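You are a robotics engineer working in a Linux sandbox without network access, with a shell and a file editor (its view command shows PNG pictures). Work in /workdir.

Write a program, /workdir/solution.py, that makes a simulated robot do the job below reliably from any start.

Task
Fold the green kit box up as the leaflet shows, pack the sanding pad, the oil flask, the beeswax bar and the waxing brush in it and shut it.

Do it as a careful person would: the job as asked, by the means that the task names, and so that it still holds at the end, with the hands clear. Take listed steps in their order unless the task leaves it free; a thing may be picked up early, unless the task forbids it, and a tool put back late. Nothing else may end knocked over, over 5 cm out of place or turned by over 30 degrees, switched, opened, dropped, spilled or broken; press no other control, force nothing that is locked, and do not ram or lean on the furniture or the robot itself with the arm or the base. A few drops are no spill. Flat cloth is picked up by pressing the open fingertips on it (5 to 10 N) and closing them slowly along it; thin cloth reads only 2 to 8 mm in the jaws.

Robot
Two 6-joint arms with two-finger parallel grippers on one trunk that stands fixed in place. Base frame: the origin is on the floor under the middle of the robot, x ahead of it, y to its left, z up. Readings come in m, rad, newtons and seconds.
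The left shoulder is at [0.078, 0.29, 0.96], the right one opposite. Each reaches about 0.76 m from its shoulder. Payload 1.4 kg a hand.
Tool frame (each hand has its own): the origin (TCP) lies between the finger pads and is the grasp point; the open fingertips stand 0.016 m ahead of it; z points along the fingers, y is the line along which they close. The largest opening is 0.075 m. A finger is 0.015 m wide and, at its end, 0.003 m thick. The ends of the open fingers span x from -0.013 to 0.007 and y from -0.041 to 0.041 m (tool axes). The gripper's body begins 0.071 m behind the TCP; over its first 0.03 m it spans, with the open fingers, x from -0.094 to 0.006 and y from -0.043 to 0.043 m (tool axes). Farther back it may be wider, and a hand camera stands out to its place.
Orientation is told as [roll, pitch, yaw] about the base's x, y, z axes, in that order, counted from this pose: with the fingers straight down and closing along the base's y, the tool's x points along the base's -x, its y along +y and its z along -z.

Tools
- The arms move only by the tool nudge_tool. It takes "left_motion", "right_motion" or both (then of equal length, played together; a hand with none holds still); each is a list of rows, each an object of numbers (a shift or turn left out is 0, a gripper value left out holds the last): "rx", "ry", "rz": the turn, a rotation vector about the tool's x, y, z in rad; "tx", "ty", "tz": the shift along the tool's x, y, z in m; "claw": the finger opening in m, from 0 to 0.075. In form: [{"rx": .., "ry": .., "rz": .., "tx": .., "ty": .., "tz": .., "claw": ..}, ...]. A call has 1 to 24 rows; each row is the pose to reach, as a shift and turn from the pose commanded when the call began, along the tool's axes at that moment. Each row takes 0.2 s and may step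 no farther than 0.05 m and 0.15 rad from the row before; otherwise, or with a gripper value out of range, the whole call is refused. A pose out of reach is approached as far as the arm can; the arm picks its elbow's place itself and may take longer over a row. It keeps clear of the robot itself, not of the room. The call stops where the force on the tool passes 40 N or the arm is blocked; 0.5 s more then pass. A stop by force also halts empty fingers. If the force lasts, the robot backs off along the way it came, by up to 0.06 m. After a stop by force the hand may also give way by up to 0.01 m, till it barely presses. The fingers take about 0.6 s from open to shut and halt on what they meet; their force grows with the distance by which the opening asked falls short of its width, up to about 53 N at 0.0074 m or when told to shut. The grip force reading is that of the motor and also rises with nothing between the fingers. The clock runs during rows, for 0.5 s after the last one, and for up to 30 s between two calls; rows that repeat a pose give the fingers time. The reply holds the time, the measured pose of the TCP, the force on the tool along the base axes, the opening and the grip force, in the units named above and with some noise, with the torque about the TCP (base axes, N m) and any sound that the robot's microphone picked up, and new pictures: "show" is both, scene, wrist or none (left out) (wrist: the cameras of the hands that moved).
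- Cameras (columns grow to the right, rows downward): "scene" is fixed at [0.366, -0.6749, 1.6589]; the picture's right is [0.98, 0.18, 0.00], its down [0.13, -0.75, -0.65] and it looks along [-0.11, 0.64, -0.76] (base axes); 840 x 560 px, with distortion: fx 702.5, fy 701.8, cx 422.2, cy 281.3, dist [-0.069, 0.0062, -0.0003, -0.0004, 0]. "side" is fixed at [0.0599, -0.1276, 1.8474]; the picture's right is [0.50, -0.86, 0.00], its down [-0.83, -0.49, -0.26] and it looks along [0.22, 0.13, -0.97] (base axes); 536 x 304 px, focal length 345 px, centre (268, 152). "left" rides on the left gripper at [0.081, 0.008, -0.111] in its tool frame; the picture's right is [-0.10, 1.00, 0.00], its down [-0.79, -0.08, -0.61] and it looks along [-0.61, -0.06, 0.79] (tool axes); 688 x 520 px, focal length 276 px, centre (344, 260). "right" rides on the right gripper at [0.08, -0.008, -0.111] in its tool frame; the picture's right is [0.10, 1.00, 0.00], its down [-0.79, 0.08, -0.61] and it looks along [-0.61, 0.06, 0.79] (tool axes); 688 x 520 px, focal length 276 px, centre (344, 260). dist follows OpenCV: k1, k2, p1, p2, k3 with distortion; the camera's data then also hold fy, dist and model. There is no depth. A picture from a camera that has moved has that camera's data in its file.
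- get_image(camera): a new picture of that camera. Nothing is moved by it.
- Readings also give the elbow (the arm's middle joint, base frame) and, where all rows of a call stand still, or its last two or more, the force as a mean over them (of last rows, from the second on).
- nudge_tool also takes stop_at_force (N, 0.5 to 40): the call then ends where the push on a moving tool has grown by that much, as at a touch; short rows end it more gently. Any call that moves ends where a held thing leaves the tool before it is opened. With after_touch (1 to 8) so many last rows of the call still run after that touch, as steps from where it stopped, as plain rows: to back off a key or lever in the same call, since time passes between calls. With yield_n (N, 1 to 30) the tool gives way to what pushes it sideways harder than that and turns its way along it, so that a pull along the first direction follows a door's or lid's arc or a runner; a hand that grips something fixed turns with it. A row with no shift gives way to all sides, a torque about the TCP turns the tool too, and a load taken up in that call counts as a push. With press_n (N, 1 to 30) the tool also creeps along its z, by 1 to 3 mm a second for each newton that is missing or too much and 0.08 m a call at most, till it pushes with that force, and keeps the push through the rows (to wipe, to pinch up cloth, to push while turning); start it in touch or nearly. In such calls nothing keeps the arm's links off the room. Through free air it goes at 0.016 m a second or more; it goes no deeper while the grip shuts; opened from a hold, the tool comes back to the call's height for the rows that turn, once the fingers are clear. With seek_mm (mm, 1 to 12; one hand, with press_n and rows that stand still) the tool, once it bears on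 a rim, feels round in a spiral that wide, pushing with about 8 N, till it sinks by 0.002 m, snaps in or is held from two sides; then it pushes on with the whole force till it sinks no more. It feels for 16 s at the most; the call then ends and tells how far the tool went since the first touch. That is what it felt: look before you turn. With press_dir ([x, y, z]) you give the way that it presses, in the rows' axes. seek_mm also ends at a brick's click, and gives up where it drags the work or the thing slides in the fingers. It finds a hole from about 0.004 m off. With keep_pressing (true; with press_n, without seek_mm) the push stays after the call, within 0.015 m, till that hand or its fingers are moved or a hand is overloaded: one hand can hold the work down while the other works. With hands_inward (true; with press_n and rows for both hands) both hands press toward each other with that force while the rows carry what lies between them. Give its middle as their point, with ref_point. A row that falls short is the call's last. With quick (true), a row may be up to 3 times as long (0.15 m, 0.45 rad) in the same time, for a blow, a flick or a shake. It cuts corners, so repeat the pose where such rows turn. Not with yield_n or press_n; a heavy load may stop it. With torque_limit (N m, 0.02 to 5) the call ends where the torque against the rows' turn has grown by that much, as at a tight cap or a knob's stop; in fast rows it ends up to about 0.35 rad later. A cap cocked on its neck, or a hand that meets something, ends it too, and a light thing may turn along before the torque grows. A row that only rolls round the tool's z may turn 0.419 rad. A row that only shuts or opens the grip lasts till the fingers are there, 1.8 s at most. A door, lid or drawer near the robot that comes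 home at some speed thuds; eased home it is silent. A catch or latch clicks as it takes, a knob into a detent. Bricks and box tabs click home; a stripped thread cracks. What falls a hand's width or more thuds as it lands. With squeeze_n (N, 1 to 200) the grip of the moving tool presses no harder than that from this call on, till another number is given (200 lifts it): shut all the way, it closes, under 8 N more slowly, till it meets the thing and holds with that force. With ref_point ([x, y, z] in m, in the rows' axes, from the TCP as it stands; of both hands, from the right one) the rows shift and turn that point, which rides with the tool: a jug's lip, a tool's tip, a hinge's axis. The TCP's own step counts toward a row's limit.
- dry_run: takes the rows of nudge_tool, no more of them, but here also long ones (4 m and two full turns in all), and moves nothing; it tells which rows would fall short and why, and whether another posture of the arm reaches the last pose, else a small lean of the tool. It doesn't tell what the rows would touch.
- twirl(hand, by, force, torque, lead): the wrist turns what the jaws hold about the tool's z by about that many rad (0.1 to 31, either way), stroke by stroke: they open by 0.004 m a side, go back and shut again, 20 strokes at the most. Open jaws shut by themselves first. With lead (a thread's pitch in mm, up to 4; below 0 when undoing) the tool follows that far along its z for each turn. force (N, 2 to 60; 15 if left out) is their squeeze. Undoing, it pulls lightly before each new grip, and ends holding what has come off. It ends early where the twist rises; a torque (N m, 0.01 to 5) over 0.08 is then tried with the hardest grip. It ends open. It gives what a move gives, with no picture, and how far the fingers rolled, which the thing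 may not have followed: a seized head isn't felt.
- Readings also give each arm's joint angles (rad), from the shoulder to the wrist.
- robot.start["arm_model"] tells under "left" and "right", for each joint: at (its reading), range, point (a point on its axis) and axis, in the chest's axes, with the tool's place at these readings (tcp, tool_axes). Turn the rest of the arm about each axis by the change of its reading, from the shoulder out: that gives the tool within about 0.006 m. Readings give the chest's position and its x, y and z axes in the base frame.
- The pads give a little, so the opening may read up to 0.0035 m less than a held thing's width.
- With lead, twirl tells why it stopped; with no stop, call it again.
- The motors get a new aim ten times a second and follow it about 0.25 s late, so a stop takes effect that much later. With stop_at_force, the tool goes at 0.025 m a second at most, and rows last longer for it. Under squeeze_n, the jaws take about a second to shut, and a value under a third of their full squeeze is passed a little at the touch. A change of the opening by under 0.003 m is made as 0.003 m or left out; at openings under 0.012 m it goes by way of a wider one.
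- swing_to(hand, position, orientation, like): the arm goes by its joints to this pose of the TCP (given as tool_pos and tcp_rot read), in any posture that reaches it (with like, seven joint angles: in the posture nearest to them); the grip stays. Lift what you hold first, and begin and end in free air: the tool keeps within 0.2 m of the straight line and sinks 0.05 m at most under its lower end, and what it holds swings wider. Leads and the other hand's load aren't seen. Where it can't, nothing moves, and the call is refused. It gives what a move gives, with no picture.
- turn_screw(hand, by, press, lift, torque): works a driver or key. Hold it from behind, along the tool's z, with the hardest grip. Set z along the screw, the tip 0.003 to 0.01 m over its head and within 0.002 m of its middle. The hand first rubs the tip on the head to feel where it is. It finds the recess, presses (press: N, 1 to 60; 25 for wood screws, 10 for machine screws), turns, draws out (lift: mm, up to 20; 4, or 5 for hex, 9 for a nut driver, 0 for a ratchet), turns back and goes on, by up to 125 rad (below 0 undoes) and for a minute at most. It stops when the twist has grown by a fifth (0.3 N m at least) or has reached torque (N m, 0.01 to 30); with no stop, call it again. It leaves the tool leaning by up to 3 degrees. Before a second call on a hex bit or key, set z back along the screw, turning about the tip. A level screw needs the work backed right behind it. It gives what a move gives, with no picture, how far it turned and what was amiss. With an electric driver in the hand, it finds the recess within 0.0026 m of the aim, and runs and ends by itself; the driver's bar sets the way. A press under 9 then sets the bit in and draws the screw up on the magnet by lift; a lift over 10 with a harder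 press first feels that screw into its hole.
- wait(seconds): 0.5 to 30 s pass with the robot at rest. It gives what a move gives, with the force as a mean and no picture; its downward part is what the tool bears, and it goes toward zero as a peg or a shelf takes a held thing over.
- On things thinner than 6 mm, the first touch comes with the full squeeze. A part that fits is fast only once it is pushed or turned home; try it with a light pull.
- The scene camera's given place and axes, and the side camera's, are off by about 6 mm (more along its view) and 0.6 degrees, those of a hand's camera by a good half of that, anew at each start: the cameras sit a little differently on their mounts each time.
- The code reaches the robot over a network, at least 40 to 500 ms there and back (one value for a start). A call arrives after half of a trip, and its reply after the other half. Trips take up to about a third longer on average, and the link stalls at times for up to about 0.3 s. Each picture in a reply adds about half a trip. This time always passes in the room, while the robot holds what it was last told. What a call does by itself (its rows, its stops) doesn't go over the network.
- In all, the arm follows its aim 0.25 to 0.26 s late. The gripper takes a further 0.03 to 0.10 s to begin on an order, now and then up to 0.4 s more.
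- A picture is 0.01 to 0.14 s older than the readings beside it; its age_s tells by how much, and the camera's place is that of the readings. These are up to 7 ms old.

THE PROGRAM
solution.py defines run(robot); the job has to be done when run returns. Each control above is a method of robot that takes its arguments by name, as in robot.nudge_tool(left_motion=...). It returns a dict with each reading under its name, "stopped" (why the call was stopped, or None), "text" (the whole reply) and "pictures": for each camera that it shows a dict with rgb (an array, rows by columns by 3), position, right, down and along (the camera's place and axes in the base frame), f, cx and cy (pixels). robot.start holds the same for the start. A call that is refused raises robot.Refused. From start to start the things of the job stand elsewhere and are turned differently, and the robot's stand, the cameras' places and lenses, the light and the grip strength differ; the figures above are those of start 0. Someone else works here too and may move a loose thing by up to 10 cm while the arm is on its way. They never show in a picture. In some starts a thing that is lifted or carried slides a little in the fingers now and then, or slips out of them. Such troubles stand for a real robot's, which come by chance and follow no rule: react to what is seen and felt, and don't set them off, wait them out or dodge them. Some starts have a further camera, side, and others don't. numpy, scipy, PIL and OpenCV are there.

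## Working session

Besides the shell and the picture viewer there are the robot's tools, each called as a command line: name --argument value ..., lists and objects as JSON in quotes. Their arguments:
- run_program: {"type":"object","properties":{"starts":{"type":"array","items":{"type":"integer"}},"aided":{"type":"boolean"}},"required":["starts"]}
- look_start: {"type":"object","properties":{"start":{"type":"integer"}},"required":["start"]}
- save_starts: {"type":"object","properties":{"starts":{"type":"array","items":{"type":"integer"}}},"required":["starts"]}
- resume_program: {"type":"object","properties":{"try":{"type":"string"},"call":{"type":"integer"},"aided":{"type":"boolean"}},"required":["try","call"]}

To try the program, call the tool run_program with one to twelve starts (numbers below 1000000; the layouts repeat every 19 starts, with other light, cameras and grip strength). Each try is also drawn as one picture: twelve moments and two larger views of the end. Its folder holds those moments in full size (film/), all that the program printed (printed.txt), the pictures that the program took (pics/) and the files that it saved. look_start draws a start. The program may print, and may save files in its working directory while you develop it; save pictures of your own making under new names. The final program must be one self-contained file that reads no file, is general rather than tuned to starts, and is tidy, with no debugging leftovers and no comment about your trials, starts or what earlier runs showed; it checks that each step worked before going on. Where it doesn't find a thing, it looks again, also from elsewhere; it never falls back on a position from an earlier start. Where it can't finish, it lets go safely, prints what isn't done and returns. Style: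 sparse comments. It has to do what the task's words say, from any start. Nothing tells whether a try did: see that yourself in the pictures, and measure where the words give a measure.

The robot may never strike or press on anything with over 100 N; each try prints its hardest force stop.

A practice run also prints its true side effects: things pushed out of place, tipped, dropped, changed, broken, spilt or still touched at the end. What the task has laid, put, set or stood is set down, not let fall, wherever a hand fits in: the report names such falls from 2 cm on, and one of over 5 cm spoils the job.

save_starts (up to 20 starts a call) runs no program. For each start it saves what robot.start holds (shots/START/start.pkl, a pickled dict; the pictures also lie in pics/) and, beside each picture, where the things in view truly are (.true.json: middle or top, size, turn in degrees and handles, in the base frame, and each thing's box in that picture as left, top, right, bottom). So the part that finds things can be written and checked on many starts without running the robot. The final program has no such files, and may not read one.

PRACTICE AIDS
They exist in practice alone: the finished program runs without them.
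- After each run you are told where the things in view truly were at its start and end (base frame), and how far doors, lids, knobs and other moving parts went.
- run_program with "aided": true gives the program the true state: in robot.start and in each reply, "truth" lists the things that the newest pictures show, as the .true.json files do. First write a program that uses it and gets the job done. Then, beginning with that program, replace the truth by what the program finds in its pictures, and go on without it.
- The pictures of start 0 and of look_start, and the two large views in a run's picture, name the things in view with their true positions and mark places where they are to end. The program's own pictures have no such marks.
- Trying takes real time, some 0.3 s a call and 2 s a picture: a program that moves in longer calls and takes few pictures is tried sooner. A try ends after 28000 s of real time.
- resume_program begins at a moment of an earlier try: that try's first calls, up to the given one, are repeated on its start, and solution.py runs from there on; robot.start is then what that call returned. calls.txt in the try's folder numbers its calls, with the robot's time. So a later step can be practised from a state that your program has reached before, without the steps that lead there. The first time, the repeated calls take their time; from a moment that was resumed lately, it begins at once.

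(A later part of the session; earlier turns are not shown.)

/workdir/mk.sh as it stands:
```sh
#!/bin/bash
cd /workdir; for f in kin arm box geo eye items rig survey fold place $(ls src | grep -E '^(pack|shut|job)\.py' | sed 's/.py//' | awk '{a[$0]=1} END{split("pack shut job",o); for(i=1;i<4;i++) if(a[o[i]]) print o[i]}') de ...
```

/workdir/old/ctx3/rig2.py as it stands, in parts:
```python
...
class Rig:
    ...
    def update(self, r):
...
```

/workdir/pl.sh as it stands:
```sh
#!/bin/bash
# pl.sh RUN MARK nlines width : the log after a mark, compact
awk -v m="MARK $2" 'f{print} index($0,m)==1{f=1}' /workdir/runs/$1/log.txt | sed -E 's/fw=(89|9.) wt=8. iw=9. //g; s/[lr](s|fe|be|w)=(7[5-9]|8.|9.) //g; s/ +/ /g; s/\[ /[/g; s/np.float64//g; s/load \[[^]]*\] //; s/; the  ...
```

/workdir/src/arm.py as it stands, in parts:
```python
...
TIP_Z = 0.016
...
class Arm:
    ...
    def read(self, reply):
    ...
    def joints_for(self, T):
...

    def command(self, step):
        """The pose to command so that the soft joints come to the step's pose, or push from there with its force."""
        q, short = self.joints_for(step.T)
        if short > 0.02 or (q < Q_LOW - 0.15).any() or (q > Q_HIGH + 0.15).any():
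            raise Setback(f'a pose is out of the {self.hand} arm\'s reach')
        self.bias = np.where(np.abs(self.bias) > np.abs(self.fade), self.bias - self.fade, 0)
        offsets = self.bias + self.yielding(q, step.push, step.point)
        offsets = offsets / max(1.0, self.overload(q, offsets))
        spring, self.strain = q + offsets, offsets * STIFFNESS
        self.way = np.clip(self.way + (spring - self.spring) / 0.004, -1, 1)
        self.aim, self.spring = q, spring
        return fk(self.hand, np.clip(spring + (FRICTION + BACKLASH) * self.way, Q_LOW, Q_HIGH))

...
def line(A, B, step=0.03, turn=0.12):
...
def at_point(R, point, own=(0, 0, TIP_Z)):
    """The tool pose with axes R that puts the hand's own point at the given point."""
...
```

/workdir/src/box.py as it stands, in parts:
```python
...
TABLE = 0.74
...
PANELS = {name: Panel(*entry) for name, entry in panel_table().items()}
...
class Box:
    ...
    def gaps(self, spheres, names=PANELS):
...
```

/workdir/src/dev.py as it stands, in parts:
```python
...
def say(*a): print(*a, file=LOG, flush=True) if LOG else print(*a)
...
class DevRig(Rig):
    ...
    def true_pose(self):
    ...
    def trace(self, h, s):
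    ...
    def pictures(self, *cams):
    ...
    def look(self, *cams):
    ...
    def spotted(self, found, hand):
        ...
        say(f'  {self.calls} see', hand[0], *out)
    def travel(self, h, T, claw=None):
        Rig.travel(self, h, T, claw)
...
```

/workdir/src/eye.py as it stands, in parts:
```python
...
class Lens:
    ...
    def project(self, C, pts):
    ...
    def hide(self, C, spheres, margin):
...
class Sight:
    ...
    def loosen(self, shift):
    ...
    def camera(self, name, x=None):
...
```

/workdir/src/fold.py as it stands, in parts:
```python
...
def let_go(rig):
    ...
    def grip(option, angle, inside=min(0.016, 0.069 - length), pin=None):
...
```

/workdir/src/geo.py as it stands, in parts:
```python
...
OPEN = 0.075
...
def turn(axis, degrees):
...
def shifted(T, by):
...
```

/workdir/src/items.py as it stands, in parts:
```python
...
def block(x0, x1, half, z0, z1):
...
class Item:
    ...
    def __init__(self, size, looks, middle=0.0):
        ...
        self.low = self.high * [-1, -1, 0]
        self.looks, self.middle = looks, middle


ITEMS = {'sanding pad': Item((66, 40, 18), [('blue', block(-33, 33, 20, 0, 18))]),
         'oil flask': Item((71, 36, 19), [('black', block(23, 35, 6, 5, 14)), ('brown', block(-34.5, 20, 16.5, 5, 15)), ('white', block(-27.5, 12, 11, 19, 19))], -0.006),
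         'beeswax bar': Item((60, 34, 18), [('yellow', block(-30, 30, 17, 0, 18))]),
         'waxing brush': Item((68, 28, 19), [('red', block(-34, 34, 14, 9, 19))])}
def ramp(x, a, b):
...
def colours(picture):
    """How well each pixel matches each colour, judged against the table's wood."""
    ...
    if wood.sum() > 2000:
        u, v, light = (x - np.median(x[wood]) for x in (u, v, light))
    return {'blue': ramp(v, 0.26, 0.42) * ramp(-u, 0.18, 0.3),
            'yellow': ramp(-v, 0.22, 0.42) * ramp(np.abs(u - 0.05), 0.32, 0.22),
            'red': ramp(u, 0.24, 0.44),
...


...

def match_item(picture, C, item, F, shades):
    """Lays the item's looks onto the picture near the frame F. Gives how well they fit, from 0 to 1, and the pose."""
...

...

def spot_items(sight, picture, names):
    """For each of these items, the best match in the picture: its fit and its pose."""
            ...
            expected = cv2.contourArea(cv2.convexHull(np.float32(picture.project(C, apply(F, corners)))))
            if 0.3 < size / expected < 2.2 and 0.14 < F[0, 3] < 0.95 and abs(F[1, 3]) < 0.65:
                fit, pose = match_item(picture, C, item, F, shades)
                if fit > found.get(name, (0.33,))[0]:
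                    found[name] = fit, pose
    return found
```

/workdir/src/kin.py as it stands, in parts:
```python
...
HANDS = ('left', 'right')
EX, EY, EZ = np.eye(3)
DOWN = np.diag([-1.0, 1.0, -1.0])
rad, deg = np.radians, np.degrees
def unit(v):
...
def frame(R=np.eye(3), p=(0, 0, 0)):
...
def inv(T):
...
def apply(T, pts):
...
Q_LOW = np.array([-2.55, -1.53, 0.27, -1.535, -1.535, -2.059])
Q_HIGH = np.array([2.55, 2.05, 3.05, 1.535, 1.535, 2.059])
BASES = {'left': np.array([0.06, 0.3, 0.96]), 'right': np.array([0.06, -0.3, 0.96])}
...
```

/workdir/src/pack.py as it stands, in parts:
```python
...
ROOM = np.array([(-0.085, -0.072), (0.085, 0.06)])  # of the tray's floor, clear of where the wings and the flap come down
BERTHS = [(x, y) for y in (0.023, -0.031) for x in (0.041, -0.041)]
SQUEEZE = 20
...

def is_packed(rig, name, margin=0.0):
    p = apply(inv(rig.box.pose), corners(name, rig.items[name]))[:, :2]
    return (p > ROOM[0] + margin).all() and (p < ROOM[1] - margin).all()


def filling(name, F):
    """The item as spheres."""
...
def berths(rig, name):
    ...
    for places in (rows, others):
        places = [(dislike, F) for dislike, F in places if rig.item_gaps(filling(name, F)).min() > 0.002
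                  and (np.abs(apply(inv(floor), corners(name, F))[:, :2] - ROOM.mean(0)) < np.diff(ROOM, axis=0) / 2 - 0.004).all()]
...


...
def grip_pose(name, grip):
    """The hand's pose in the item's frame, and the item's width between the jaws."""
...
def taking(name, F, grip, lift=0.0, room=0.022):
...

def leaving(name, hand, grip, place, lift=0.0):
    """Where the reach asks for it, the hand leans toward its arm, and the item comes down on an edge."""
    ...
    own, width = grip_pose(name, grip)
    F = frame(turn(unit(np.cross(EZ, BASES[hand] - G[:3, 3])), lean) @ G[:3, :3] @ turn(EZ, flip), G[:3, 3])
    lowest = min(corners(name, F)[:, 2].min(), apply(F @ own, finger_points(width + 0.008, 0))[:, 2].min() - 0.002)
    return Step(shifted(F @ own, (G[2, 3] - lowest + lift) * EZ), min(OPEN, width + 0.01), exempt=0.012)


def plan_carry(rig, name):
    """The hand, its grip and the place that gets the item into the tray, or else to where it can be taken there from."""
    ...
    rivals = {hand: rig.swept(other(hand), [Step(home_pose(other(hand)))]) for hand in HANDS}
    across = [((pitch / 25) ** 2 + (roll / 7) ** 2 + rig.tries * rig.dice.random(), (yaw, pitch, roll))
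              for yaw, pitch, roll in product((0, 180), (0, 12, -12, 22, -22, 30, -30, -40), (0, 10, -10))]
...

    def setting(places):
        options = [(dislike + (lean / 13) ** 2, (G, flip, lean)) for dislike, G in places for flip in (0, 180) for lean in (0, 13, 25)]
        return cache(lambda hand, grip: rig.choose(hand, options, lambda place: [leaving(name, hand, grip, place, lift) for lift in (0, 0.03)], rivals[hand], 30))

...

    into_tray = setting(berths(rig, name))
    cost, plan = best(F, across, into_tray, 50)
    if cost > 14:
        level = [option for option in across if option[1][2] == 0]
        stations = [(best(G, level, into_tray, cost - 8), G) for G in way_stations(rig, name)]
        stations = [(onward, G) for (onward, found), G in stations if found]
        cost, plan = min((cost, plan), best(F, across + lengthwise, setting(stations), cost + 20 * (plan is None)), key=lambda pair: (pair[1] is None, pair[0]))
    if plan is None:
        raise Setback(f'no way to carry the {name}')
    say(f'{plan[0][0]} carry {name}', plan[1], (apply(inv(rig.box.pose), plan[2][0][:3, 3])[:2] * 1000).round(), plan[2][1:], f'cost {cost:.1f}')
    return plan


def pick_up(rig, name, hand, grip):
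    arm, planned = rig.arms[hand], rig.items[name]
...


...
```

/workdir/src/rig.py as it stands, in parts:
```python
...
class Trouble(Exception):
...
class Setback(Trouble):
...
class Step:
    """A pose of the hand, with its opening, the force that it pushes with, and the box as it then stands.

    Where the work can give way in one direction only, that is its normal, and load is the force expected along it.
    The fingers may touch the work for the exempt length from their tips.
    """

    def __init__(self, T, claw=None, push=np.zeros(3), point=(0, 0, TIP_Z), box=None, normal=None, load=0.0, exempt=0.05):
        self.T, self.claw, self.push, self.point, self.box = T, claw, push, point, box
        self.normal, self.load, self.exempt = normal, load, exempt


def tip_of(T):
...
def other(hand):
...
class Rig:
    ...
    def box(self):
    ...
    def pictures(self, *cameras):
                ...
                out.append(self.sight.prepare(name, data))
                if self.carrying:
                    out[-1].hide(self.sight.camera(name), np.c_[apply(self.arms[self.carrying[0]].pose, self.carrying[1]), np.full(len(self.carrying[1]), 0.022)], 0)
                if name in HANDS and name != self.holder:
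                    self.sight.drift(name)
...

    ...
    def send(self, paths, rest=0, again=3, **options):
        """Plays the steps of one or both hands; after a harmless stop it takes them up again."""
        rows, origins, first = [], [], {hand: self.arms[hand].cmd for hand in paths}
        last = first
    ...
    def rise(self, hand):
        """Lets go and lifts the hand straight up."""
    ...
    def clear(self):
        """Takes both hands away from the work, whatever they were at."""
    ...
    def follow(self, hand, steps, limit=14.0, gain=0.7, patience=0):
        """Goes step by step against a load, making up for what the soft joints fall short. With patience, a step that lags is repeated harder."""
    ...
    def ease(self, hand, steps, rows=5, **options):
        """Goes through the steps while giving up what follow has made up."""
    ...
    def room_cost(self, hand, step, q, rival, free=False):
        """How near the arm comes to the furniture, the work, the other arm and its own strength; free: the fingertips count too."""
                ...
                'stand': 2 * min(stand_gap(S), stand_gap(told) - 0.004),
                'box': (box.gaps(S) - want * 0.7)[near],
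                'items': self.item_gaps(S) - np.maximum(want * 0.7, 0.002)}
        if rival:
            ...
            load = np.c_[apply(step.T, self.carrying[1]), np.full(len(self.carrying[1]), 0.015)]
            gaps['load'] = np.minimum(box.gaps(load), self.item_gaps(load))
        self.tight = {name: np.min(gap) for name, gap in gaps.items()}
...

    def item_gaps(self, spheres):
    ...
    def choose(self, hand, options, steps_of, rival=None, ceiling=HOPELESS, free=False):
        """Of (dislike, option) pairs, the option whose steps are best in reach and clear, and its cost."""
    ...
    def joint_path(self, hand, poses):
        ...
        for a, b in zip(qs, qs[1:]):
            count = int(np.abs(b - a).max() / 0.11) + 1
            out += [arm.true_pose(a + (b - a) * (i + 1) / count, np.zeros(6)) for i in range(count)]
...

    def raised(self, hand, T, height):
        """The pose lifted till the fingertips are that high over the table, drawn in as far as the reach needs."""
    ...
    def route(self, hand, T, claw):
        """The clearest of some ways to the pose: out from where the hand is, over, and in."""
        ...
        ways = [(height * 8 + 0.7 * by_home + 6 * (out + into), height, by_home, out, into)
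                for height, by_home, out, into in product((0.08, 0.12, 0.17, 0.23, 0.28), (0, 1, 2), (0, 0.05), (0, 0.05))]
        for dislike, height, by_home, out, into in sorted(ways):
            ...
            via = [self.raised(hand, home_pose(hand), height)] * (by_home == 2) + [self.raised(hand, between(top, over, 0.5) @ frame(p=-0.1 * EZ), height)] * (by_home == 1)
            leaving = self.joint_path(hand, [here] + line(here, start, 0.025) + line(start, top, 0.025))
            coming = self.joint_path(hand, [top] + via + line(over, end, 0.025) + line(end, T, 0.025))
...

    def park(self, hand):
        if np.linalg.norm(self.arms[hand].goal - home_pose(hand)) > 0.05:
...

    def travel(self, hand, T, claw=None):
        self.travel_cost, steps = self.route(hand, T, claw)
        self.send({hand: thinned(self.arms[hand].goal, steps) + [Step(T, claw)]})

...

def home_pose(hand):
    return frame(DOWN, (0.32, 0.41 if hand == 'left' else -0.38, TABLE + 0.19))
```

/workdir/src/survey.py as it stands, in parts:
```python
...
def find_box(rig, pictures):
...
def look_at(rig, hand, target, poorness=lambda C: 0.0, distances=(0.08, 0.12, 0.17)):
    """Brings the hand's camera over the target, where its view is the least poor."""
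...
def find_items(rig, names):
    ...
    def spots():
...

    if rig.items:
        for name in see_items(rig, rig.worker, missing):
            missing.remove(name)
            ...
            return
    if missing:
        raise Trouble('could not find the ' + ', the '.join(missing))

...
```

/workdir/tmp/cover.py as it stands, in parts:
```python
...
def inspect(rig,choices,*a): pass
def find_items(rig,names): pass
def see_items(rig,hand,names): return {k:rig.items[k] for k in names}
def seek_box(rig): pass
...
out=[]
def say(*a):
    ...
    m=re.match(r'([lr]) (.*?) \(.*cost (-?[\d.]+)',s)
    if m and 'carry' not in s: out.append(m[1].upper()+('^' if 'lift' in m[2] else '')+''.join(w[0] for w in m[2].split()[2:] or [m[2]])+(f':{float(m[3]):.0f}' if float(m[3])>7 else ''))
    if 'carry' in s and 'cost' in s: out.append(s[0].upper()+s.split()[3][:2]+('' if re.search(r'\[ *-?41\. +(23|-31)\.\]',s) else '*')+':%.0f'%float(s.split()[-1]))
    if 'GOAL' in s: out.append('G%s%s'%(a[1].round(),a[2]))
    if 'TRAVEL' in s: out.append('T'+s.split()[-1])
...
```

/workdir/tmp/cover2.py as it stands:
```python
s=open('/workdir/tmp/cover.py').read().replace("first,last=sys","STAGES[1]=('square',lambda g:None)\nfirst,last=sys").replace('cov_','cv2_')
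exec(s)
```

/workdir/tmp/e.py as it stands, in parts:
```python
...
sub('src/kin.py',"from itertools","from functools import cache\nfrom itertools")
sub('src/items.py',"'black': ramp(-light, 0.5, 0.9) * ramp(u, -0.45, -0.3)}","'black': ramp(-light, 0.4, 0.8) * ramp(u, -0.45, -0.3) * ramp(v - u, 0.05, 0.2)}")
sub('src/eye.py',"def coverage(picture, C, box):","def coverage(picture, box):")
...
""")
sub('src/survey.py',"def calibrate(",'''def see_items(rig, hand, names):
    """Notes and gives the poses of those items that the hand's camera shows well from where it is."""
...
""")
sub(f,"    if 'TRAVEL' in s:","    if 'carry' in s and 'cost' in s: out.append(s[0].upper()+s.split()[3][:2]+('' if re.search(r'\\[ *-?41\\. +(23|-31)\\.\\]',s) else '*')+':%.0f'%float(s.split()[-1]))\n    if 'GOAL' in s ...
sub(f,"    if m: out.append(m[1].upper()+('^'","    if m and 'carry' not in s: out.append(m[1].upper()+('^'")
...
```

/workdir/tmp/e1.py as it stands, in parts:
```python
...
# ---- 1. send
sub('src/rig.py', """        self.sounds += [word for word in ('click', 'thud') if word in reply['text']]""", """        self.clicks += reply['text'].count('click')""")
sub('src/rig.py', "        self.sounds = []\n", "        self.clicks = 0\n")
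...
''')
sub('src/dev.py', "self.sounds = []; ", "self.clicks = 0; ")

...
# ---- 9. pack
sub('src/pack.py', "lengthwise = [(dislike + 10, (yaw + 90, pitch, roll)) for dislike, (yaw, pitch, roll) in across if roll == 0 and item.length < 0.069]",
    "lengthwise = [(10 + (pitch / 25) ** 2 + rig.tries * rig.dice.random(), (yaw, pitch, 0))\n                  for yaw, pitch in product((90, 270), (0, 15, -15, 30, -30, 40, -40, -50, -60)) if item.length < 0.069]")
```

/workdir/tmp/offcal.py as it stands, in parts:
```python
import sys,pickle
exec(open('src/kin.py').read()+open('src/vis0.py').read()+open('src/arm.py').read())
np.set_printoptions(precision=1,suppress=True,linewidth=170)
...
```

View /workdir/tmp/a.png

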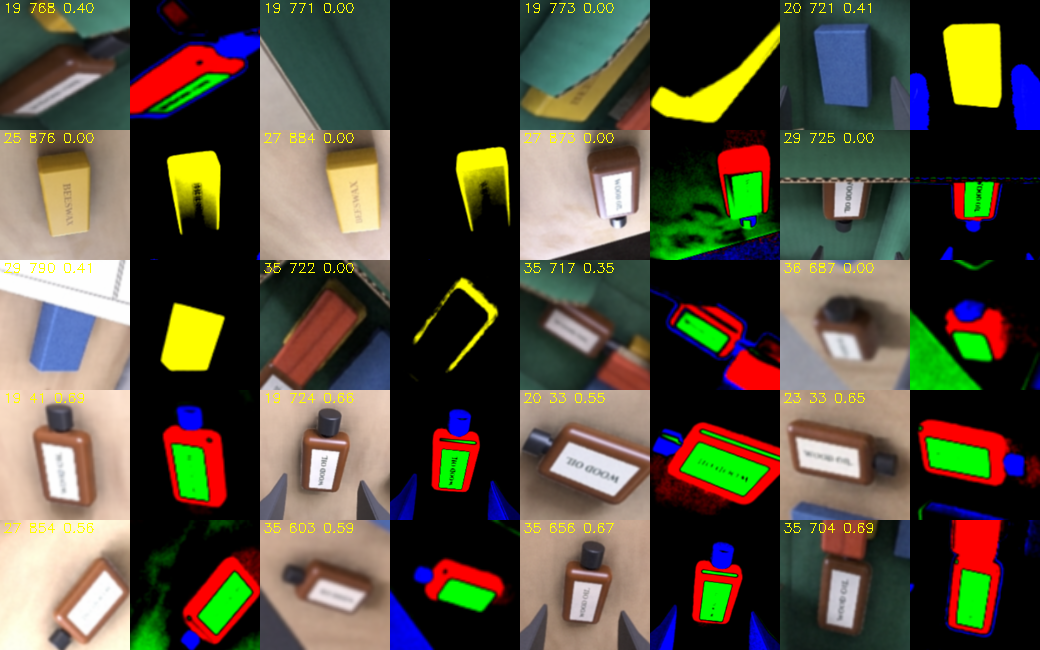

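```bash
cd /workdir; cat > tmp/pc.py <<'EOF'
import re,glob,sys
for d in sorted(glob.glob(f'/workdir/runs/{sys.argv[1]}*')):
    L=open(d+'/log.txt').read().split('\n'); out=[]
    idx=[i for i,l in enumerate(L) if re.match('[lr] carry',l)]+[len(L)]
    for a,b in zip(idx,idx[1:]):
        B=L[a:b]; g=[i for i,l in enumerate(B) if l.startswith('  grip')]
        if not g: continue
        err=lambda l:[round(float(x)) for x in re.search(r'err \[(.*?)\]',l)[1].split()]
        tr=[l for l in B[g[0]:] if ' err [' in l]; pre=[l for l in B[:g[0]] if ' err [' in l]
        pose=lambda l:[float(x) for x in l.split('|')[-1].split()[:3]]
        mv=round(1000*sum((x-y)**2 for x,y in zip(pose(tr[-1])[:2],pose(pre[-1])[:2]))**.5) if tr else '?'
        h=re.sub(r'\s+',' ',B[0]).replace('carry ','').replace('.]',']').replace('. ',' ').replace('[ ','[').replace(', ',',').replace('cost ','c'); h=h[0]+' '+h.split(' ',2)[2]
        out.append(f"{h} z{err(pre[-1])[2]} {str(err(tr[-1])).replace(' ','') if tr else ''}{f' mv{mv}' if mv else ''}"+(' SB' if any('SETBACK' in l for l in B) else ''))
    if out: print(d[-2:],'; '.join(out[:5]))
EOF
python3 tmp/pc.py 045; ./pl.sh 045_start35 folded 200 | grep -v " err " | sed -n 5,16p | cut -c1-90
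```

```text
19 r brush (180,12,10) [-41 23] (0,0) c6.2 z0 [3,4,13]; r bar (0,-22,0) [-41 -31] (0,0) c1.8 z4 [-3,-2,-1]; r flask (0,-12,0) [41 23] (0,25) c3.9 z-2 [2,1,3]; r pad (0,-12,0) [-24 -33] (0,13) c1.4 z-2 [-4,-8,-3] mv235 SB
20 r brush (180,12,0) [-41 23] (180,25) c3.7 z1 [0,-1,-4]; r flask (0,-12,0) [-41 -31] (0,0) c1.0 z0 [0,2,2]; r pad (180,12,-10) [41 -31] (180,25) c8.0 z-1 [-4,1,5] mv81 SB; l pad (0,0,0) [41 23] (180,0) c-0.5 z6 [1,0,-1] SB; l pad (0,0,0) [41 23] (0,0) c0.6 z0 [-1,-1,-1] SB
21 r brush (180,0,0) [-41 -31] (180,13) c1.6 z-2 [-4,-27,23] mv179 SB
25 r flask (0,-12,-10) [-41 -31] (0,13) c5.1 z-2 [0,1,1] mv11; r brush (0,0,-10) [-41 23] (0,25) c5.7 z0 [0,0,1] mv9 SB; l brush (180,12,0) [-41 23] (180,0) c3.6 z1 [-1,0,-1]; r pad (0,0,0) [-157 -349] (0,0) c-0.3 z-1 [1,0,2]; l pad (0,0,0) [41 23] (0,0) c-0.3 z-1 [0,-2,6]
27 l pad (180,0,10) [-41 23] (180,0) c2.6 z-1 [0,-2,0]; r brush (180,0,-10) [-41 -31] (180,25) c7.9 z-3 [2,6,11]
29 r flask (0,-12,0) [-41 23] (0,13) c0.9 z0 [-2,2,0] SB; r bar (180,-12,0) [-41 -31] (180,0) c0.9 z-3 [1,0,0]; r brush (180,-12,-10) [41 23] (180,13) c3.1 z2 [-2,0,-1]
35 r bar (180,0,0) [-41 -31] (180,13) c2.4 z-2 [-1,1,3]; r pad (0,-12,0) [-41 23] (0,13) c2.1 z-1 [3,-2,1]; r flask (0,-12,0) [41 -31] (0,13) c2.2 z-2 [0,1,2]; r brush (0,0,0) [-39 -32] (0,13) c2.7 z-1 [1,1,4]
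36 r brush (0,-12,0) [41 23] (180,0) c-0.2 z1 [0,0,0]; r pad (0,0,0) [-41 23] (180,0) c-0.0 z-2 [0,0,0]; r bar (0,0,0) [41 -31] (180,0) c0.6 z-1 [0,1,0]; r flask (180,-22,-10) [-41 -31] (0,0) c4.2 z-2 [0,-6,-3] mv1
37 r brush (0,-12,-10) [41 -31] (0,13) c5.0 z0 [0,-2,-2] mv1; l pad (180,12,-10) [-41 23] (180,0) c5.2 z-2 [0,2,1]; r bar (0,0,0) [-41 -31] (0,25) c5.7 z-2 [3,4,4]; r flask (0,-12,-10) [41 23] (0,25) c8.4 z-3 [12,-22,8] mv10 SB
 610 see r bar [-1 1] 1
 grip 44 0.1
 617 look right 0.87 [-0.8 -0.4 0.3] pose [-15 -1.9] 0.6 
 625 see r bar [-4 1] 0
r carry sanding pad (0, -12, 0) [-41 23] (0, 13) cost 2.1
 627 see r pad [0 -4] 0
 630 see r pad [0 -4] -2
 grip 48 0.0
 637 look right 0.76 [0.1 2.6 1.1] pose [-14.3 -1.6] 0.1 rbe:85/77
 645 see r pad [16 -1] -0
r carry waxing brush (0, -22, 0) [41 -31] (0, 13) cost 2.7
 647 see r brush [3 0] 1
```

```bash
cd /workdir; cat > tmp/e2.py <<'EOF'
import sys; sys.path.insert(0,'tmp'); from ed import *
sub('src/items.py', """    return {'blue': ramp(v, 0.26, 0.42) * ramp(-u, 0.18, 0.3),
            'yellow': ramp(-v, 0.22, 0.42) * ramp(np.abs(u - 0.05), 0.32, 0.22),""", """    yellow, glossy = (ramp(-v, *limits) * ramp(np.abs(u - 0.05), 0.32, 0.22) for limits in ((0.22, 0.42), (0.09, 0.17)))
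    return {'blue': ramp(v, 0.26, 0.42) * ramp(-u, 0.18, 0.3),
            'yellow': glossy * cv2.dilate(cv2.blur(yellow, (3, 3)), np.ones((45, 45))),""")
cut('src/items.py', "def match_item(", "def spot_items", '''class Match:
    """Lays an item's looks onto the part of a picture round the frame F, leaving out what the box's panels screen."""

    def __init__(self, picture, C, box, item, F, shades):
        self.picture, self.C, self.item, clear = picture, C, item, picture.clear.copy()
        for name, P in box.frames.items():
            outline = apply(P, PANELS[name].outline)
            if np.prod(apply(inv(P), [C[:3, 3], apply(F, 0.012 * EZ)])[:, 2]) < 0 and apply(inv(C), outline)[:, 2].min() > 0.01:
                cv2.fillConvexPoly(clear, np.int32(picture.project(C, outline)), 0)
        around = picture.project(C, apply(F, block(-65, 65, 65, 0, 20)))
        self.corner, end = np.clip([around.min(0), around.max(0)], 0, clear.shape[::-1]).astype(int)
        part = np.s_[self.corner[1]:end[1], self.corner[0]:end[0]]
        self.clear, self.chief = clear[part], shades[item.looks[-1][0]][part]
        self.gains = [0 * self.clear] + [(2 * shades[colour][part] - 0.8) * self.clear for colour, _ in item.looks]

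    def outlines(self, F):
        return [cv2.convexHull(np.int32(8 * (self.picture.project(self.C, apply(F, corners)) - self.corner))) for _, corners in self.item.looks]

    def drawn(self, F):
        mask = np.zeros(self.clear.shape, np.uint8)
        for i, outline in enumerate(self.outlines(F)):
            cv2.fillConvexPoly(mask, outline, i + 1, shift=3)
        return mask

    def score(self, F):
        return np.choose(self.drawn(F), self.gains).sum()

    def refined(self, F):
        for scale in (4, 4, 4, 2, 2, 1, 1, 0.5):
            F = max((F @ frame(turn(EZ, 2 * yaw), (x / 1000, y / 1000, 0)) for x, y, yaw in scale * np.vstack([np.zeros(3), np.eye(3), -np.eye(3)])), key=self.score)
        return F

    def fit(self, F):
        """How well the item fits there, from 0 to 1."""
        mask = self.drawn(F) > 0
        area = max(mask.sum(), sum(cv2.contourArea(outline) for outline in self.outlines(F)[:2]) / 64, 1)
        near, far = (cv2.dilate(np.uint8(mask), np.ones(2 * [int(np.sqrt(area) * by) + 3])) for by in (0.15, 0.5))
        return (self.score(F) / 1.2 - 2 * self.chief[far > near].sum()) / area


''')
sub('src/items.py', """                fit, pose = match_item(picture, C, item, F, shades)
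                if fit > found.get(name, (0.33,))[0]:
                    found[name] = fit, pose
""", """                match = Match(picture, C, sight.box, item, F, shades)
                pose = match.refined(max((F @ frame(turn(EZ, yaw)) @ frame(p=-item.middle * EX) for yaw in range(0, 360, 20)), key=match.score))
                pose = max(pose, match.refined(pose @ item.reversed), key=match.score)
                if match.fit(pose) > found.get(name, (0.33,))[0]:
                    found[name] = match.fit(pose), pose
""")
sub('src/items.py', "        self.looks, self.middle = looks, middle\n", "        self.looks, self.middle = looks, middle\n        self.reversed = frame(turn(EZ, 180), 2 * middle * EX)\n")
sub('src/items.py', "0.3 < size / expected < 2.2", "0.3 < size / expected < 2.5")
EOF
python3 tmp/e2.py; python3 tmp/iv.py 045 | cut -c1-300 | sed 's/np.float[0-9]*//g'
```

```text
pad out 1.45 63 found 61 flipped 1 p90 [8. 5. 3.]
pad out 3.5 15 found 14 flipped 0 p90 [10.  8.  6.]
pad in 1.45 9 found 9 flipped 0 p90 [5. 6. 3.]
flask out 1.45 77 found 72 flipped 0 p90 [ 3. 20.  3.]
flask out 3.5 11 found 10 flipped 2 p90 [11.  6.  8.]
flask in 1.45 10 found 8 flipped 2 p90 [15.  3.  2.]
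flask in 3.5 3 found 2 flipped 0 p90 [3. 0. 5.]
bar out 1.45 59 found 57 flipped 0 p90 [4. 8. 3.]
bar out 3.5 3 found 3 flipped 0 p90 [ 6. 15. 14.]
bar in 1.45 6 found 5 flipped 0 p90 [3. 2. 1.]
brush out 1.45 28 found 28 flipped 0 p90 [4. 4. 2.]
brush out 3.5 7 found 7 flipped 0 p90 [6. 8. 3.]
brush in 1.45 6 found 6 flipped 0 p90 [4. 2. 2.]
brush in 3.5 4 found 0 flipped 0 p90 
false [(('20', 716, 'pad'), (0.54), 1, 29), (('27', 836, 'flask'), (0.68), 3, 25), (('27', 840, 'flask'), (0.73), 2, 26), (('27', 840, 'bar'), (0.79), -1, -24), (('27', 851, 'bar'), (0.73), -3, -23), (('27', 854, 'flask'), (0.64), 1, 23), (
```

```bash
cd /workdir; cat > tmp/e3.py <<'EOF'
import sys; sys.path.insert(0,'tmp'); from ed import *
# send: check before anything changes
sub('src/arm.py', """        q, short = self.joints_for(step.T)
        if short > 0.02 or (q < Q_LOW - 0.15).any() or (q > Q_HIGH + 0.15).any():
            raise Setback(f'a pose is out of the {self.hand} arm\\'s reach')
""", """        q = self.joints_for(step.T)[0]
""")
sub('src/arm.py', "    def command(self", """    def reaches(self, T):
        q, short = self.joints_for(T)
        return short < 0.02 and (q > Q_LOW - 0.15).all() and (q < Q_HIGH + 0.15).all()

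    def command(self""")
sub('src/rig.py', """        rows, origins, first =""", """        if not all(self.arms[hand].reaches(step.T) for hand, path in paths.items() for step in path):
            raise Setback('a pose is out of reach')
        rows, origins, first =""")
sub('src/rig.py', """                if self.carrying:
                    out[-1].hide(self.sight.camera(name), np.c_[apply(self.arms[self.carrying[0]].pose, self.carrying[1]), np.full(len(self.carrying[1]), 0.022)], 0)
""", "")
sub('src/rig.py', "    The fingers may touch the work for the exempt length from their tips.\n", "    The fingers may touch the work for the exempt length from their tips; the rest should keep some more room if spare is given.\n")
sub('src/rig.py', "load=0.0, exempt=0.05):", "load=0.0, exempt=0.05, spare=0.0):")
sub('src/rig.py', "self.normal, self.load, self.exempt = normal, load, exempt", "self.normal, self.load, self.exempt, self.spare = normal, load, exempt, spare")
sub('src/rig.py', "'box': (box.gaps(S) - want * 0.7)[near],", "'box': (box.gaps(S) - want * 0.7 - step.spare)[near],")
sub('src/rig.py', "'items': self.item_gaps(S) - np.maximum(want * 0.7, 0.002)}", "'items': self.item_gaps(S) - np.maximum(want * 0.7, 0.002) - step.spare / 2}")
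sub('src/rig.py', "np.minimum(box.gaps(load), self.item_gaps(load))", "np.minimum(box.gaps(load), self.item_gaps(load)) - step.spare")
sub('src/rig.py', "/ 0.11) + 1", "/ 0.055) + 1")
cut('src/rig.py', "            leaving = self.joint_path", "    def park(", """            legs = [self.joint_path(hand, poses) for poses in ([here] + line(here, start, 0.015) + line(start, top, 0.015), [top] + via + [over],
                                                               [over] + line(over, end, 0.015) + line(end, T, 0.015))]
            legs = [[Step(P, claw if i else None) for P in leg] for i, leg in enumerate(legs)]
            cost = dislike
            for step in legs[1] + legs[0] + legs[2]:
                away = min(np.linalg.norm(tip_of(step.T) - tip_of(P)) for P in (here, T))
                step.spare = np.interp(away, (0.045, 0.1), (0, 0.016))
                room = self.room_cost(hand, step, arm.joints_for(step.T)[0], rival, away > 0.045) * (1 if away > 0.045 else 0.3)
                cost = max(cost, dislike + room + 1000 * (not arm.reaches(step.T)))
                if cost >= best[0]:
                    break
            else:
                best = cost, legs
        return best

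""")
cut('src/rig.py', "        self.travel_cost, steps =", "def home_pose", """        self.travel_cost, legs = self.route(hand, T, claw)
        steps = [Step(self.arms[hand].goal)]
        for leg, gap in zip(legs, (0.018, 0.03, 0.015)):
            for step in leg:
                if len(line(steps[-1].T, step.T, gap, 3.3 * gap)) > 1:
                    steps.append(step)
            steps.append(leg[-1])
        self.send({hand: steps[1:] + [Step(T, claw)]})


""")
sub('src/rig.py', "product((0.08, 0.12, 0.17, 0.23, 0.28), (0, 1, 2)", "product((0.08, 0.11, 0.145, 0.18, 0.23, 0.28), (0, 1, 2)")

# seeing items
cut('src/survey.py', "def see_items(", "def find_items", '''def see_items(rig, hand, names, slant=1.45):
    """Notes and gives the poses of those items that the hand's camera shows well from where it is."""
    picture, found = rig.pictures(hand)[0], {}
    rig.sight.fit(picture)
    eye = rig.sight.camera(hand)[:3, 3]
    for name, (fit, pose) in spot_items(rig.sight, picture, names).items():
        packed = name in rig.items and name != rig.wanted and is_packed(rig, name)
        if fit > (0.55 if packed else 0.38) and np.linalg.norm(eye - pose[:3, 3]) < min(0.42, slant * (eye[2] - TABLE)):
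            found[name] = pose @ ITEMS[name].reversed if packed and pose[:3, 0] @ rig.items[name][:3, 0] < 0 else pose
    rig.items.update(found)
    rig.spotted(found, hand)
    return found


def look_down_at(rig, hand, spot):
    if hand != rig.worker:
        rig.park(rig.worker)
    rig.worker = hand
    look_at(rig, hand, spot, lambda C: 20 * (1 + unit(spot - C[:3, 3])[2]) + 20 * abs(C[2, 3] - TABLE - 0.26))


''')
cut('src/survey.py', "    if rig.items:\n", "    if missing:\n", '''    if rig.items and missing:
        for name in see_items(rig, rig.worker, missing):
            missing.remove(name)
    for spot in spots() if missing else ():
        look_down_at(rig, HANDS[int(spot[1] < 0.05)], spot)
        for name in see_items(rig, rig.worker, missing, 1.45 + 0.6 * (spot[0] > 0.6)):
            missing.remove(name)
        if not missing:
            return
''')

# packing
sub('src/pack.py', "for y in (0.023, -0.031) for x in (0.041, -0.041)]", "for y in (0.022, -0.031) for x in (0.04, -0.04)]")
sub('src/pack.py', "def is_packed(rig, name, margin=0.0):", "def is_packed(rig, name):")
sub('src/pack.py', "(p > ROOM[0] + margin).all() and (p < ROOM[1] - margin).all()", "(p > ROOM[0]).all() and (p < ROOM[1]).all()")
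sub('src/pack.py', "rig.item_gaps(filling(name, F)).min() > 0.002", "rig.item_gaps(filling(name, F)).min() > 0.001")
sub('src/pack.py', '''def leaving(name, hand, grip, place, lift=0.0):''', '''def leaving(name, hand, grip, place, lift=0.0, slip=0.0):''')
sub('src/pack.py', "    F = frame(turn(unit(np.cross(EZ, BASES", "    own = shifted(own, -slip * EX)\n    F = frame(turn(unit(np.cross(EZ, BASES")
sub('src/pack.py', "min(OPEN, width + 0.01), exempt=0.012)", "min(OPEN, width + 0.01), exempt=0.012, spare=0.005)")
sub('src/pack.py', "(roll / 7) ** 2", "(roll / 6) ** 2")
sub('src/pack.py', "(lean / 13) ** 2, (G", "(lean / 11) ** 2, (G")
sub('src/pack.py', "for lift in (0, 0.03)], rivals[hand], 30))", "for lift in (0, 0.045)], rivals[hand], 30))")
sub('src/pack.py', "    if cost > 14:\n", "    if cost > 6.5:\n")
sub('src/pack.py', "best(G, level, into_tray, cost - 8)", "best(G, level, into_tray, min(12, cost - 3))")
sub('src/pack.py', """        stations = [(onward, G) for (onward, found), G in stations if found]
        cost, plan = min((cost, plan), best(F, across + lengthwise, setting(stations), cost + 20 * (plan is None)), key=lambda pair: (pair[1] is None, pair[0]))
    if plan is None:
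        raise Setback(f'no way to carry the {name}')
    say(""", """        stations = [(onward + 2, G) for (onward, found), G in stations if found]
        cost, plan = min((cost, plan), best(F, across + lengthwise, setting(stations), cost), key=lambda pair: pair[0])
    if plan: say(""")
sub('src/pack.py', "cost, plan = best(F, across, into_tray, 50)", "cost, plan = best(F, across, into_tray, 18 + 8 * rig.tries)")
cut('src/pack.py', "def pick_up(", None, '''def draw_nearer(rig, name):
    """Hooks the shut fingers over an item that can't be gripped where it lies, and draws it toward the arm."""
    item, hand = ITEMS[name], HANDS[int(rig.items[name][1, 3] < 0)]

    def hooked(option, drawn=0.0, lift=0.0, down=0.0):
        aside, swing, lean, roll, over = option
        F = rig.items[name]
        home = deg(np.arctan2(*(BASES[hand] - F[:3, 3])[1::-1]))
        way, R = turn(EZ, home + aside) @ EX, turn(EZ, home + swing) @ turn(EY, lean) @ turn(EZ, roll) @ DOWN
        rim = (item.high[:2] / (np.abs(way @ F[:3, :2]) + 1e-6)).min() * (over > 0)
        own = (0.004 if R[2, 0] < 0 else -0.003, 0, TIP_Z - over)
        return Step(at_point(R, F[:3, 3] + (item.height + lift) * EZ + (drawn - rim) * way, own), 0.0, -down * (EZ - 0.4 * way * (drawn > 0)), own)

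    def free(option):
        path = [shifted(rig.items[name], hooked(option, drawn).T[:3, 3] - hooked(option).T[:3, 3]) for drawn in (0.03, 0.06, 0.09)]
        return all(min(rig.item_gaps(filling(name, F)).min(), rig.box.gaps(filling(name, F)).min()) > 0 for F in path)

    options = [((aside / 20) ** 2 + (swing / 25) ** 2 + (lean / 50) ** 2 + 4 * (not over) + rig.tries * rig.dice.random(), (aside, swing, lean, roll, over))
               for aside, swing, lean, roll, over in product((0, 20, -20, 40, -40), (0, 15, -15), (20, 35, 45, 53, 61), range(0, 360, 45), (0.011, 0))]
    option, cost = rig.choose(hand, [pair for pair in options if free(pair[1])], lambda o: [hooked(o, 0, 0.02), hooked(o, 0, 0, 5), hooked(o, 0.09)])
    if option is None:
        raise Setback(f'no way to get at the {name}')
    say(f'{hand[0]} draw {name}', option, f'cost {cost:.1f}')
    rig.worker = hand
    rig.park(other(hand))
    rig.travel(hand, hooked(option, 0, 0.03).T, 0.0)
    see_items(rig, hand, [name], 3.5)
    rig.follow(hand, [hooked(option, 0, lift) for lift in (0.02, 0.008, 0.003)], limit=2)
    rig.send({hand: [hooked(option, 0, 0, down) for down in (2, 4, 5)] + [hooked(option, drawn, 0, 5) for drawn in np.arange(0.005, 0.091, 0.007)]})
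    rig.trace(hand, hooked(option, 0.09))
    rig.ease(hand, [hooked(option, 0.088, lift) for lift in (0, 0.01, 0.03, 0.05)], rows=4)
    rig.items[name] = shifted(rig.items[name], hooked(option, 0.085).T[:3, 3] - hooked(option).T[:3, 3])


def pick_up(rig, name, hand, grip):
    """Grips the item, and tells by how far its middle then lies from where the grip was meant for it."""
    arm, item, planned = rig.arms[hand], ITEMS[name], rig.items[name]
    rig.park(other(hand))
    above = taking(name, planned, grip, 0.04)
    rig.travel(hand, above.T, above.claw)
    for lift in (0.022, None):
        seen = see_items(rig, hand, [name], 3.5).get(name)
        if seen is None and lift:
            raise Setback(f'the {name} is not where it was')
        if seen is not None:
            backward = seen[:3, 0] @ planned[:3, 0] < 0
            F = seen @ item.reversed if backward else seen
        if np.linalg.norm(F[:3, 3] - planned[:3, 3]) > 0.03 or F[:3, 0] @ planned[:3, 0] < 0.95:
            raise Setback(f'the {name} has moved')
        if lift:
            rig.follow(hand, [taking(name, F, grip, lift)] * 2, limit=3)
    rig.follow(hand, [taking(name, F, grip, lift) for lift in (0.012, 0.003, 0)], limit=2)
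    rig.trace(hand, taking(name, F, grip))
    if (tip_of(arm.pose) - tip_of(arm.goal))[2] > 0.008:
        raise Setback(f'a finger has come down on the {name}')
    rig.send({hand: [Step(arm.goal, 0.0)]}, rest=2, squeeze_n=SQUEEZE)
    rig.ease(hand, [Step(arm.goal)], rows=2)
    say('  grip', round(arm.width * 1000), arm.grip)
    if arm.width < 0.008:
        raise Setback(f'the jaws missed the {name}')
    rig.carrying = hand, apply(inv(arm.goal), filling(name, F)[1::3, :3])
    return backward


def look_past(rig, name, hand, grip, backward):
    """Looks at the box past the item in the hand. Gives by how much that lies farther along itself than the grip was meant."""
    item, picture, C = ITEMS[name], rig.pictures(hand)[0], rig.sight.camera(hand)
    F = rig.arms[hand].pose @ inv(grip_pose(name, grip)[0])
    ends = item.reversed if backward else np.eye(4)
    match = Match(picture, C, rig.box, item, F, colours(picture))
    slip = max(np.arange(-0.02, 0.021, 0.002), key=lambda slip: match.score(F @ frame(p=slip * EX) @ ends) * (1 - 20 * slip ** 2))
    slip = slip * (match.fit(F @ frame(p=slip * EX) @ ends) > 0.15 and grip[0] % 180 == 0) + ends[0, 3]
    say(f'  slip {slip * 1000:.0f} fit {match.fit(F @ frame(p=(slip - ends[0, 3]) * EX) @ ends):.2f}', rig.true_slip(name, F))
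    picture.hide(C, filling(name, F @ frame(p=slip * EX)), 0.006)
    rig.sight.loosen(0.002)
    if rig.sight.fit(picture) < 0.6 and not rig.look('scene', 'side') and find_box(rig, rig.pictures('scene', 'side') + [picture]) < 0.6:
        raise Setback('the box is not where it was')
    return slip


def set_down(rig, name, hand, grip, backward, place):
    arm, home = rig.arms[hand], inv(rig.box.pose) @ place[0]
    rig.send({hand: [Step(rig.raised(hand, arm.goal, height)) for height in (0.015, 0.03, 0.05)]})
    rig.travel(hand, rig.raised(hand, leaving(name, hand, grip, place).T, 0.09))
    slip = look_past(rig, name, hand, grip, backward)
    if np.abs(home[:2, 3]).max() < 0.07:
        place = rig.box.pose @ home, *place[1:]
    if np.linalg.norm((tip_of(arm.goal) - tip_of(leaving(name, hand, grip, place).T))[:2]) > 0.05:
        rig.travel(hand, rig.raised(hand, leaving(name, hand, grip, place).T, 0.09))
    steps = [Step(leaving(name, hand, grip, place, lift, slip).T) for lift in (0.055, 0.035, 0.015, 0.004, 0)]
    rig.follow(hand, [step for step in steps if arm.joints_for(step.T)[1] < -0.003] or steps[-1:], limit=3)
    rig.trace(hand, steps[-1])
    if arm.width < 0.008:
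        raise Setback(f'the {name} has slipped out')
    if (tip_of(arm.pose) - tip_of(arm.goal))[2] > 0.016:
        raise Setback(f'the {name} does not go down')
    rig.carrying, rig.items[name] = None, place[0] @ frame(turn(EZ, place[1] + 180 * backward))
    rig.send({hand: [Step(arm.goal, arm.width + 0.012)]}, rest=2, squeeze_n=200)
    rig.ease(hand, [Step(rig.raised(hand, arm.goal, height)) for height in (0.012, 0.03, 0.05, 0.07)], rows=4)
    rig.wanted = None
    see_items(rig, hand, [name], 2)


def carry(rig, name, hand, grip, place):
    rig.worker = hand
    backward = pick_up(rig, name, hand, grip)
    back = rig.items[name] @ frame(turn(EZ, 180 * backward)), 0, 0
    for goal in (place, place, back, back):
        try:
            return set_down(rig, name, hand, grip, backward, goal)
        except Setback as why:
            if not rig.carrying or rig.arms[hand].width < 0.008:
                raise
            say('SETBACK', why)
            rig.ease(hand, [Step(rig.arms[hand].goal)], rows=2)
    raise Setback(f'could not set the {name} down')


def pack(rig):
    let_go(rig)
    failures, unsure = dict.fromkeys(ITEMS, 0), list(ITEMS)
    for _ in range(22):
        try:
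            find_items(rig, unsure)
            unsure = []
            if all(is_packed(rig, name) for name in ITEMS):
                look_down_at(rig, HANDS[int(rig.box.pose[1, 3] < 0)], rig.box.pose[:3, 3])
                see_items(rig, rig.worker, ITEMS)
            loose = [name for name in ITEMS if not is_packed(rig, name)]
            if not loose:
                return
            name = rig.wanted = min(loose, key=lambda name: (failures[name], -rig.items[name][1, 3]))
            rig.tries, unsure = failures[name], [name]
            failures[name] += 1
            plan = plan_carry(rig, name)
            if plan:
                carry(rig, name, *plan)
                unsure = []
            elif rig.tries or len(loose) == 1:
                draw_nearer(rig, name)
            else:
                unsure = []
        except Setback as why:
            say('SETBACK', why)
            rig.rise(rig.worker)
        rig.wanted = None
    raise Trouble('could not pack the ' + ', the '.join(name for name in ITEMS if not is_packed(rig, name)))
''')
sub('src/pack.py', '"""Grips the item, and tells by how far its middle then lies from where the grip was meant for it."""', '"""Grips the item, and tells whether it lay the other way round than thought."""')
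sub('src/dev.py', "    def travel(self", """    def true_slip(self, name, F):
        t = self.things.get(name)
        return '' if not t or 'green kit box' not in self.things else apply(inv(F) @ self.box.pose @ inv(self.true_pose()), t['centre']) * 1000
    def travel(self""")
sub('tmp/cover.py', "def see_items(rig,hand,names):", "def look_past(*a): return 0.0\ndef see_items(rig,hand,names,*a):")
sub('tmp/cover.py', "r'\\[ *-?41\\. +(23|-31)\\.\\]'", "r'\\[ *-?40\\. +(22|-31)\\.\\]'")
sub('tmp/cover.py', "    if 'GOAL' in s", "    if ' draw ' in s: out.append('DRAW'+s.split()[-1])\n    if 'GOAL' in s")
sub('tmp/cover.py', "if m and 'carry' not in s", "if m and 'carry' not in s and 'draw' not in s")
EOF
python3 tmp/e3.py; ./mk.sh p1; cut -d' ' -f1,3- tmp/cov_all.txt | sed -E 's/[LR]\^?[a-z]+ //g' | cut -c1-150; time tmp/cov.sh packed-packed 0 10 | cut -c1-300
```

```text
0 G[390. 170.]0.0 T17 G[365. 185.]0.0 Rbr:7 Rba:3 Rpa:2 Rfl:3 Rl:8 Lt
1 G[403.  72.]0.0 G[390. 132.]0.0 Rrw:9 Rbr:2 Rfl:1 Rba*:7 Rba:2 Rpa:6 Rl:8 Lt
2 G[390. 158.]0.0 G[365. 173.]0.0 Rbr:2 Rpa*:3 Lpa:0 Rba:9 Rfl:3 Rl:8 Lt
3 G[415. 113.]0.0 G[428. 143.]0.0 Rbr:1 Rfl:2 Rba*:18 Rba:3 Rpa:4 Rl:7 Lt
4 G[440. 193.]8.0 L^ls:8 L^lw:64 T1079 T35 Llw:11 Lba:-0 Rfl:2 Rpa:6 Rbr:14 Rl:9 Lt
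5 G[415. 140.]0.0 Lbr*:12 Lbr:-0 Rba:4 Rpa:3 Rfl:4 Rl:8 Lt
6 G[415. 202.]0.0 L^ls:8 Rfl:7 Rba:3 Lbr:2 Rpa:6 Rl:7 Lt
8 G[403. 218.]0.0 G[365. 233.]0.0 Rrw:11 Lpa:3 Lba:2 Rfl:3 Rbr:5 Rl:8 Lt
9 G[378. 139.]0.0 Rrw:9 Rbr:2 Rfl:1 Rba:1 Rpa:5 Rl:8 Lt
10 G[415. 109.]0.0 G[390. 139.]0.0 Rfl:1 [SB] Rba:1 Rbr:3 Rpa*:40 Rpa:3 Rl:9 Lt
12 G[403. 146.]0.0 Rbr:4 Rpa:1 Rba:2 Rfl:4 Rl:8 Lt
13 G[403. 185.]0.0 T277 Lbr:0 Rpa:3 Lba:0 Rfl:2 Rl:8 Lt
14 Rrw:9 Rpa:1 Rbr:2 Rfl:1 Rba:2 Lt
15 G[415.  70.]0.0 G[403. 130.]0.0 Rpa:1 Rfl:3 Rba:2 Rbr:2 Rl:8 Lt
16 G[365. 111.]-13.0 G[365. 171.]-4.0 Rrw:12 Rba:1 Rpa:2 Rbr:2 Rfl:3 Lt
17 G[390. -15.]176.0 G[428. -45.]180.0 Rbr:0 Rpa:-0 Rba:1 Rfl:2 Rt
18 G[403. 135.]0.0 G[365. 150.]0.0 Rrw:14 Rba:1 Rpa:1 Rbr:3 Rfl:1 Rl:8 Lt
0 14s Rbr*:7 Rba:4 Rpa:5 Rfl:2 Rbr:5
10 22s Rfl:1 Rba:1 Rbr:4 DRAW3.5 Rpa*:21 Rpa:6
real	0m23.793s
user	0m29.683s
sys	0m0.192s
```

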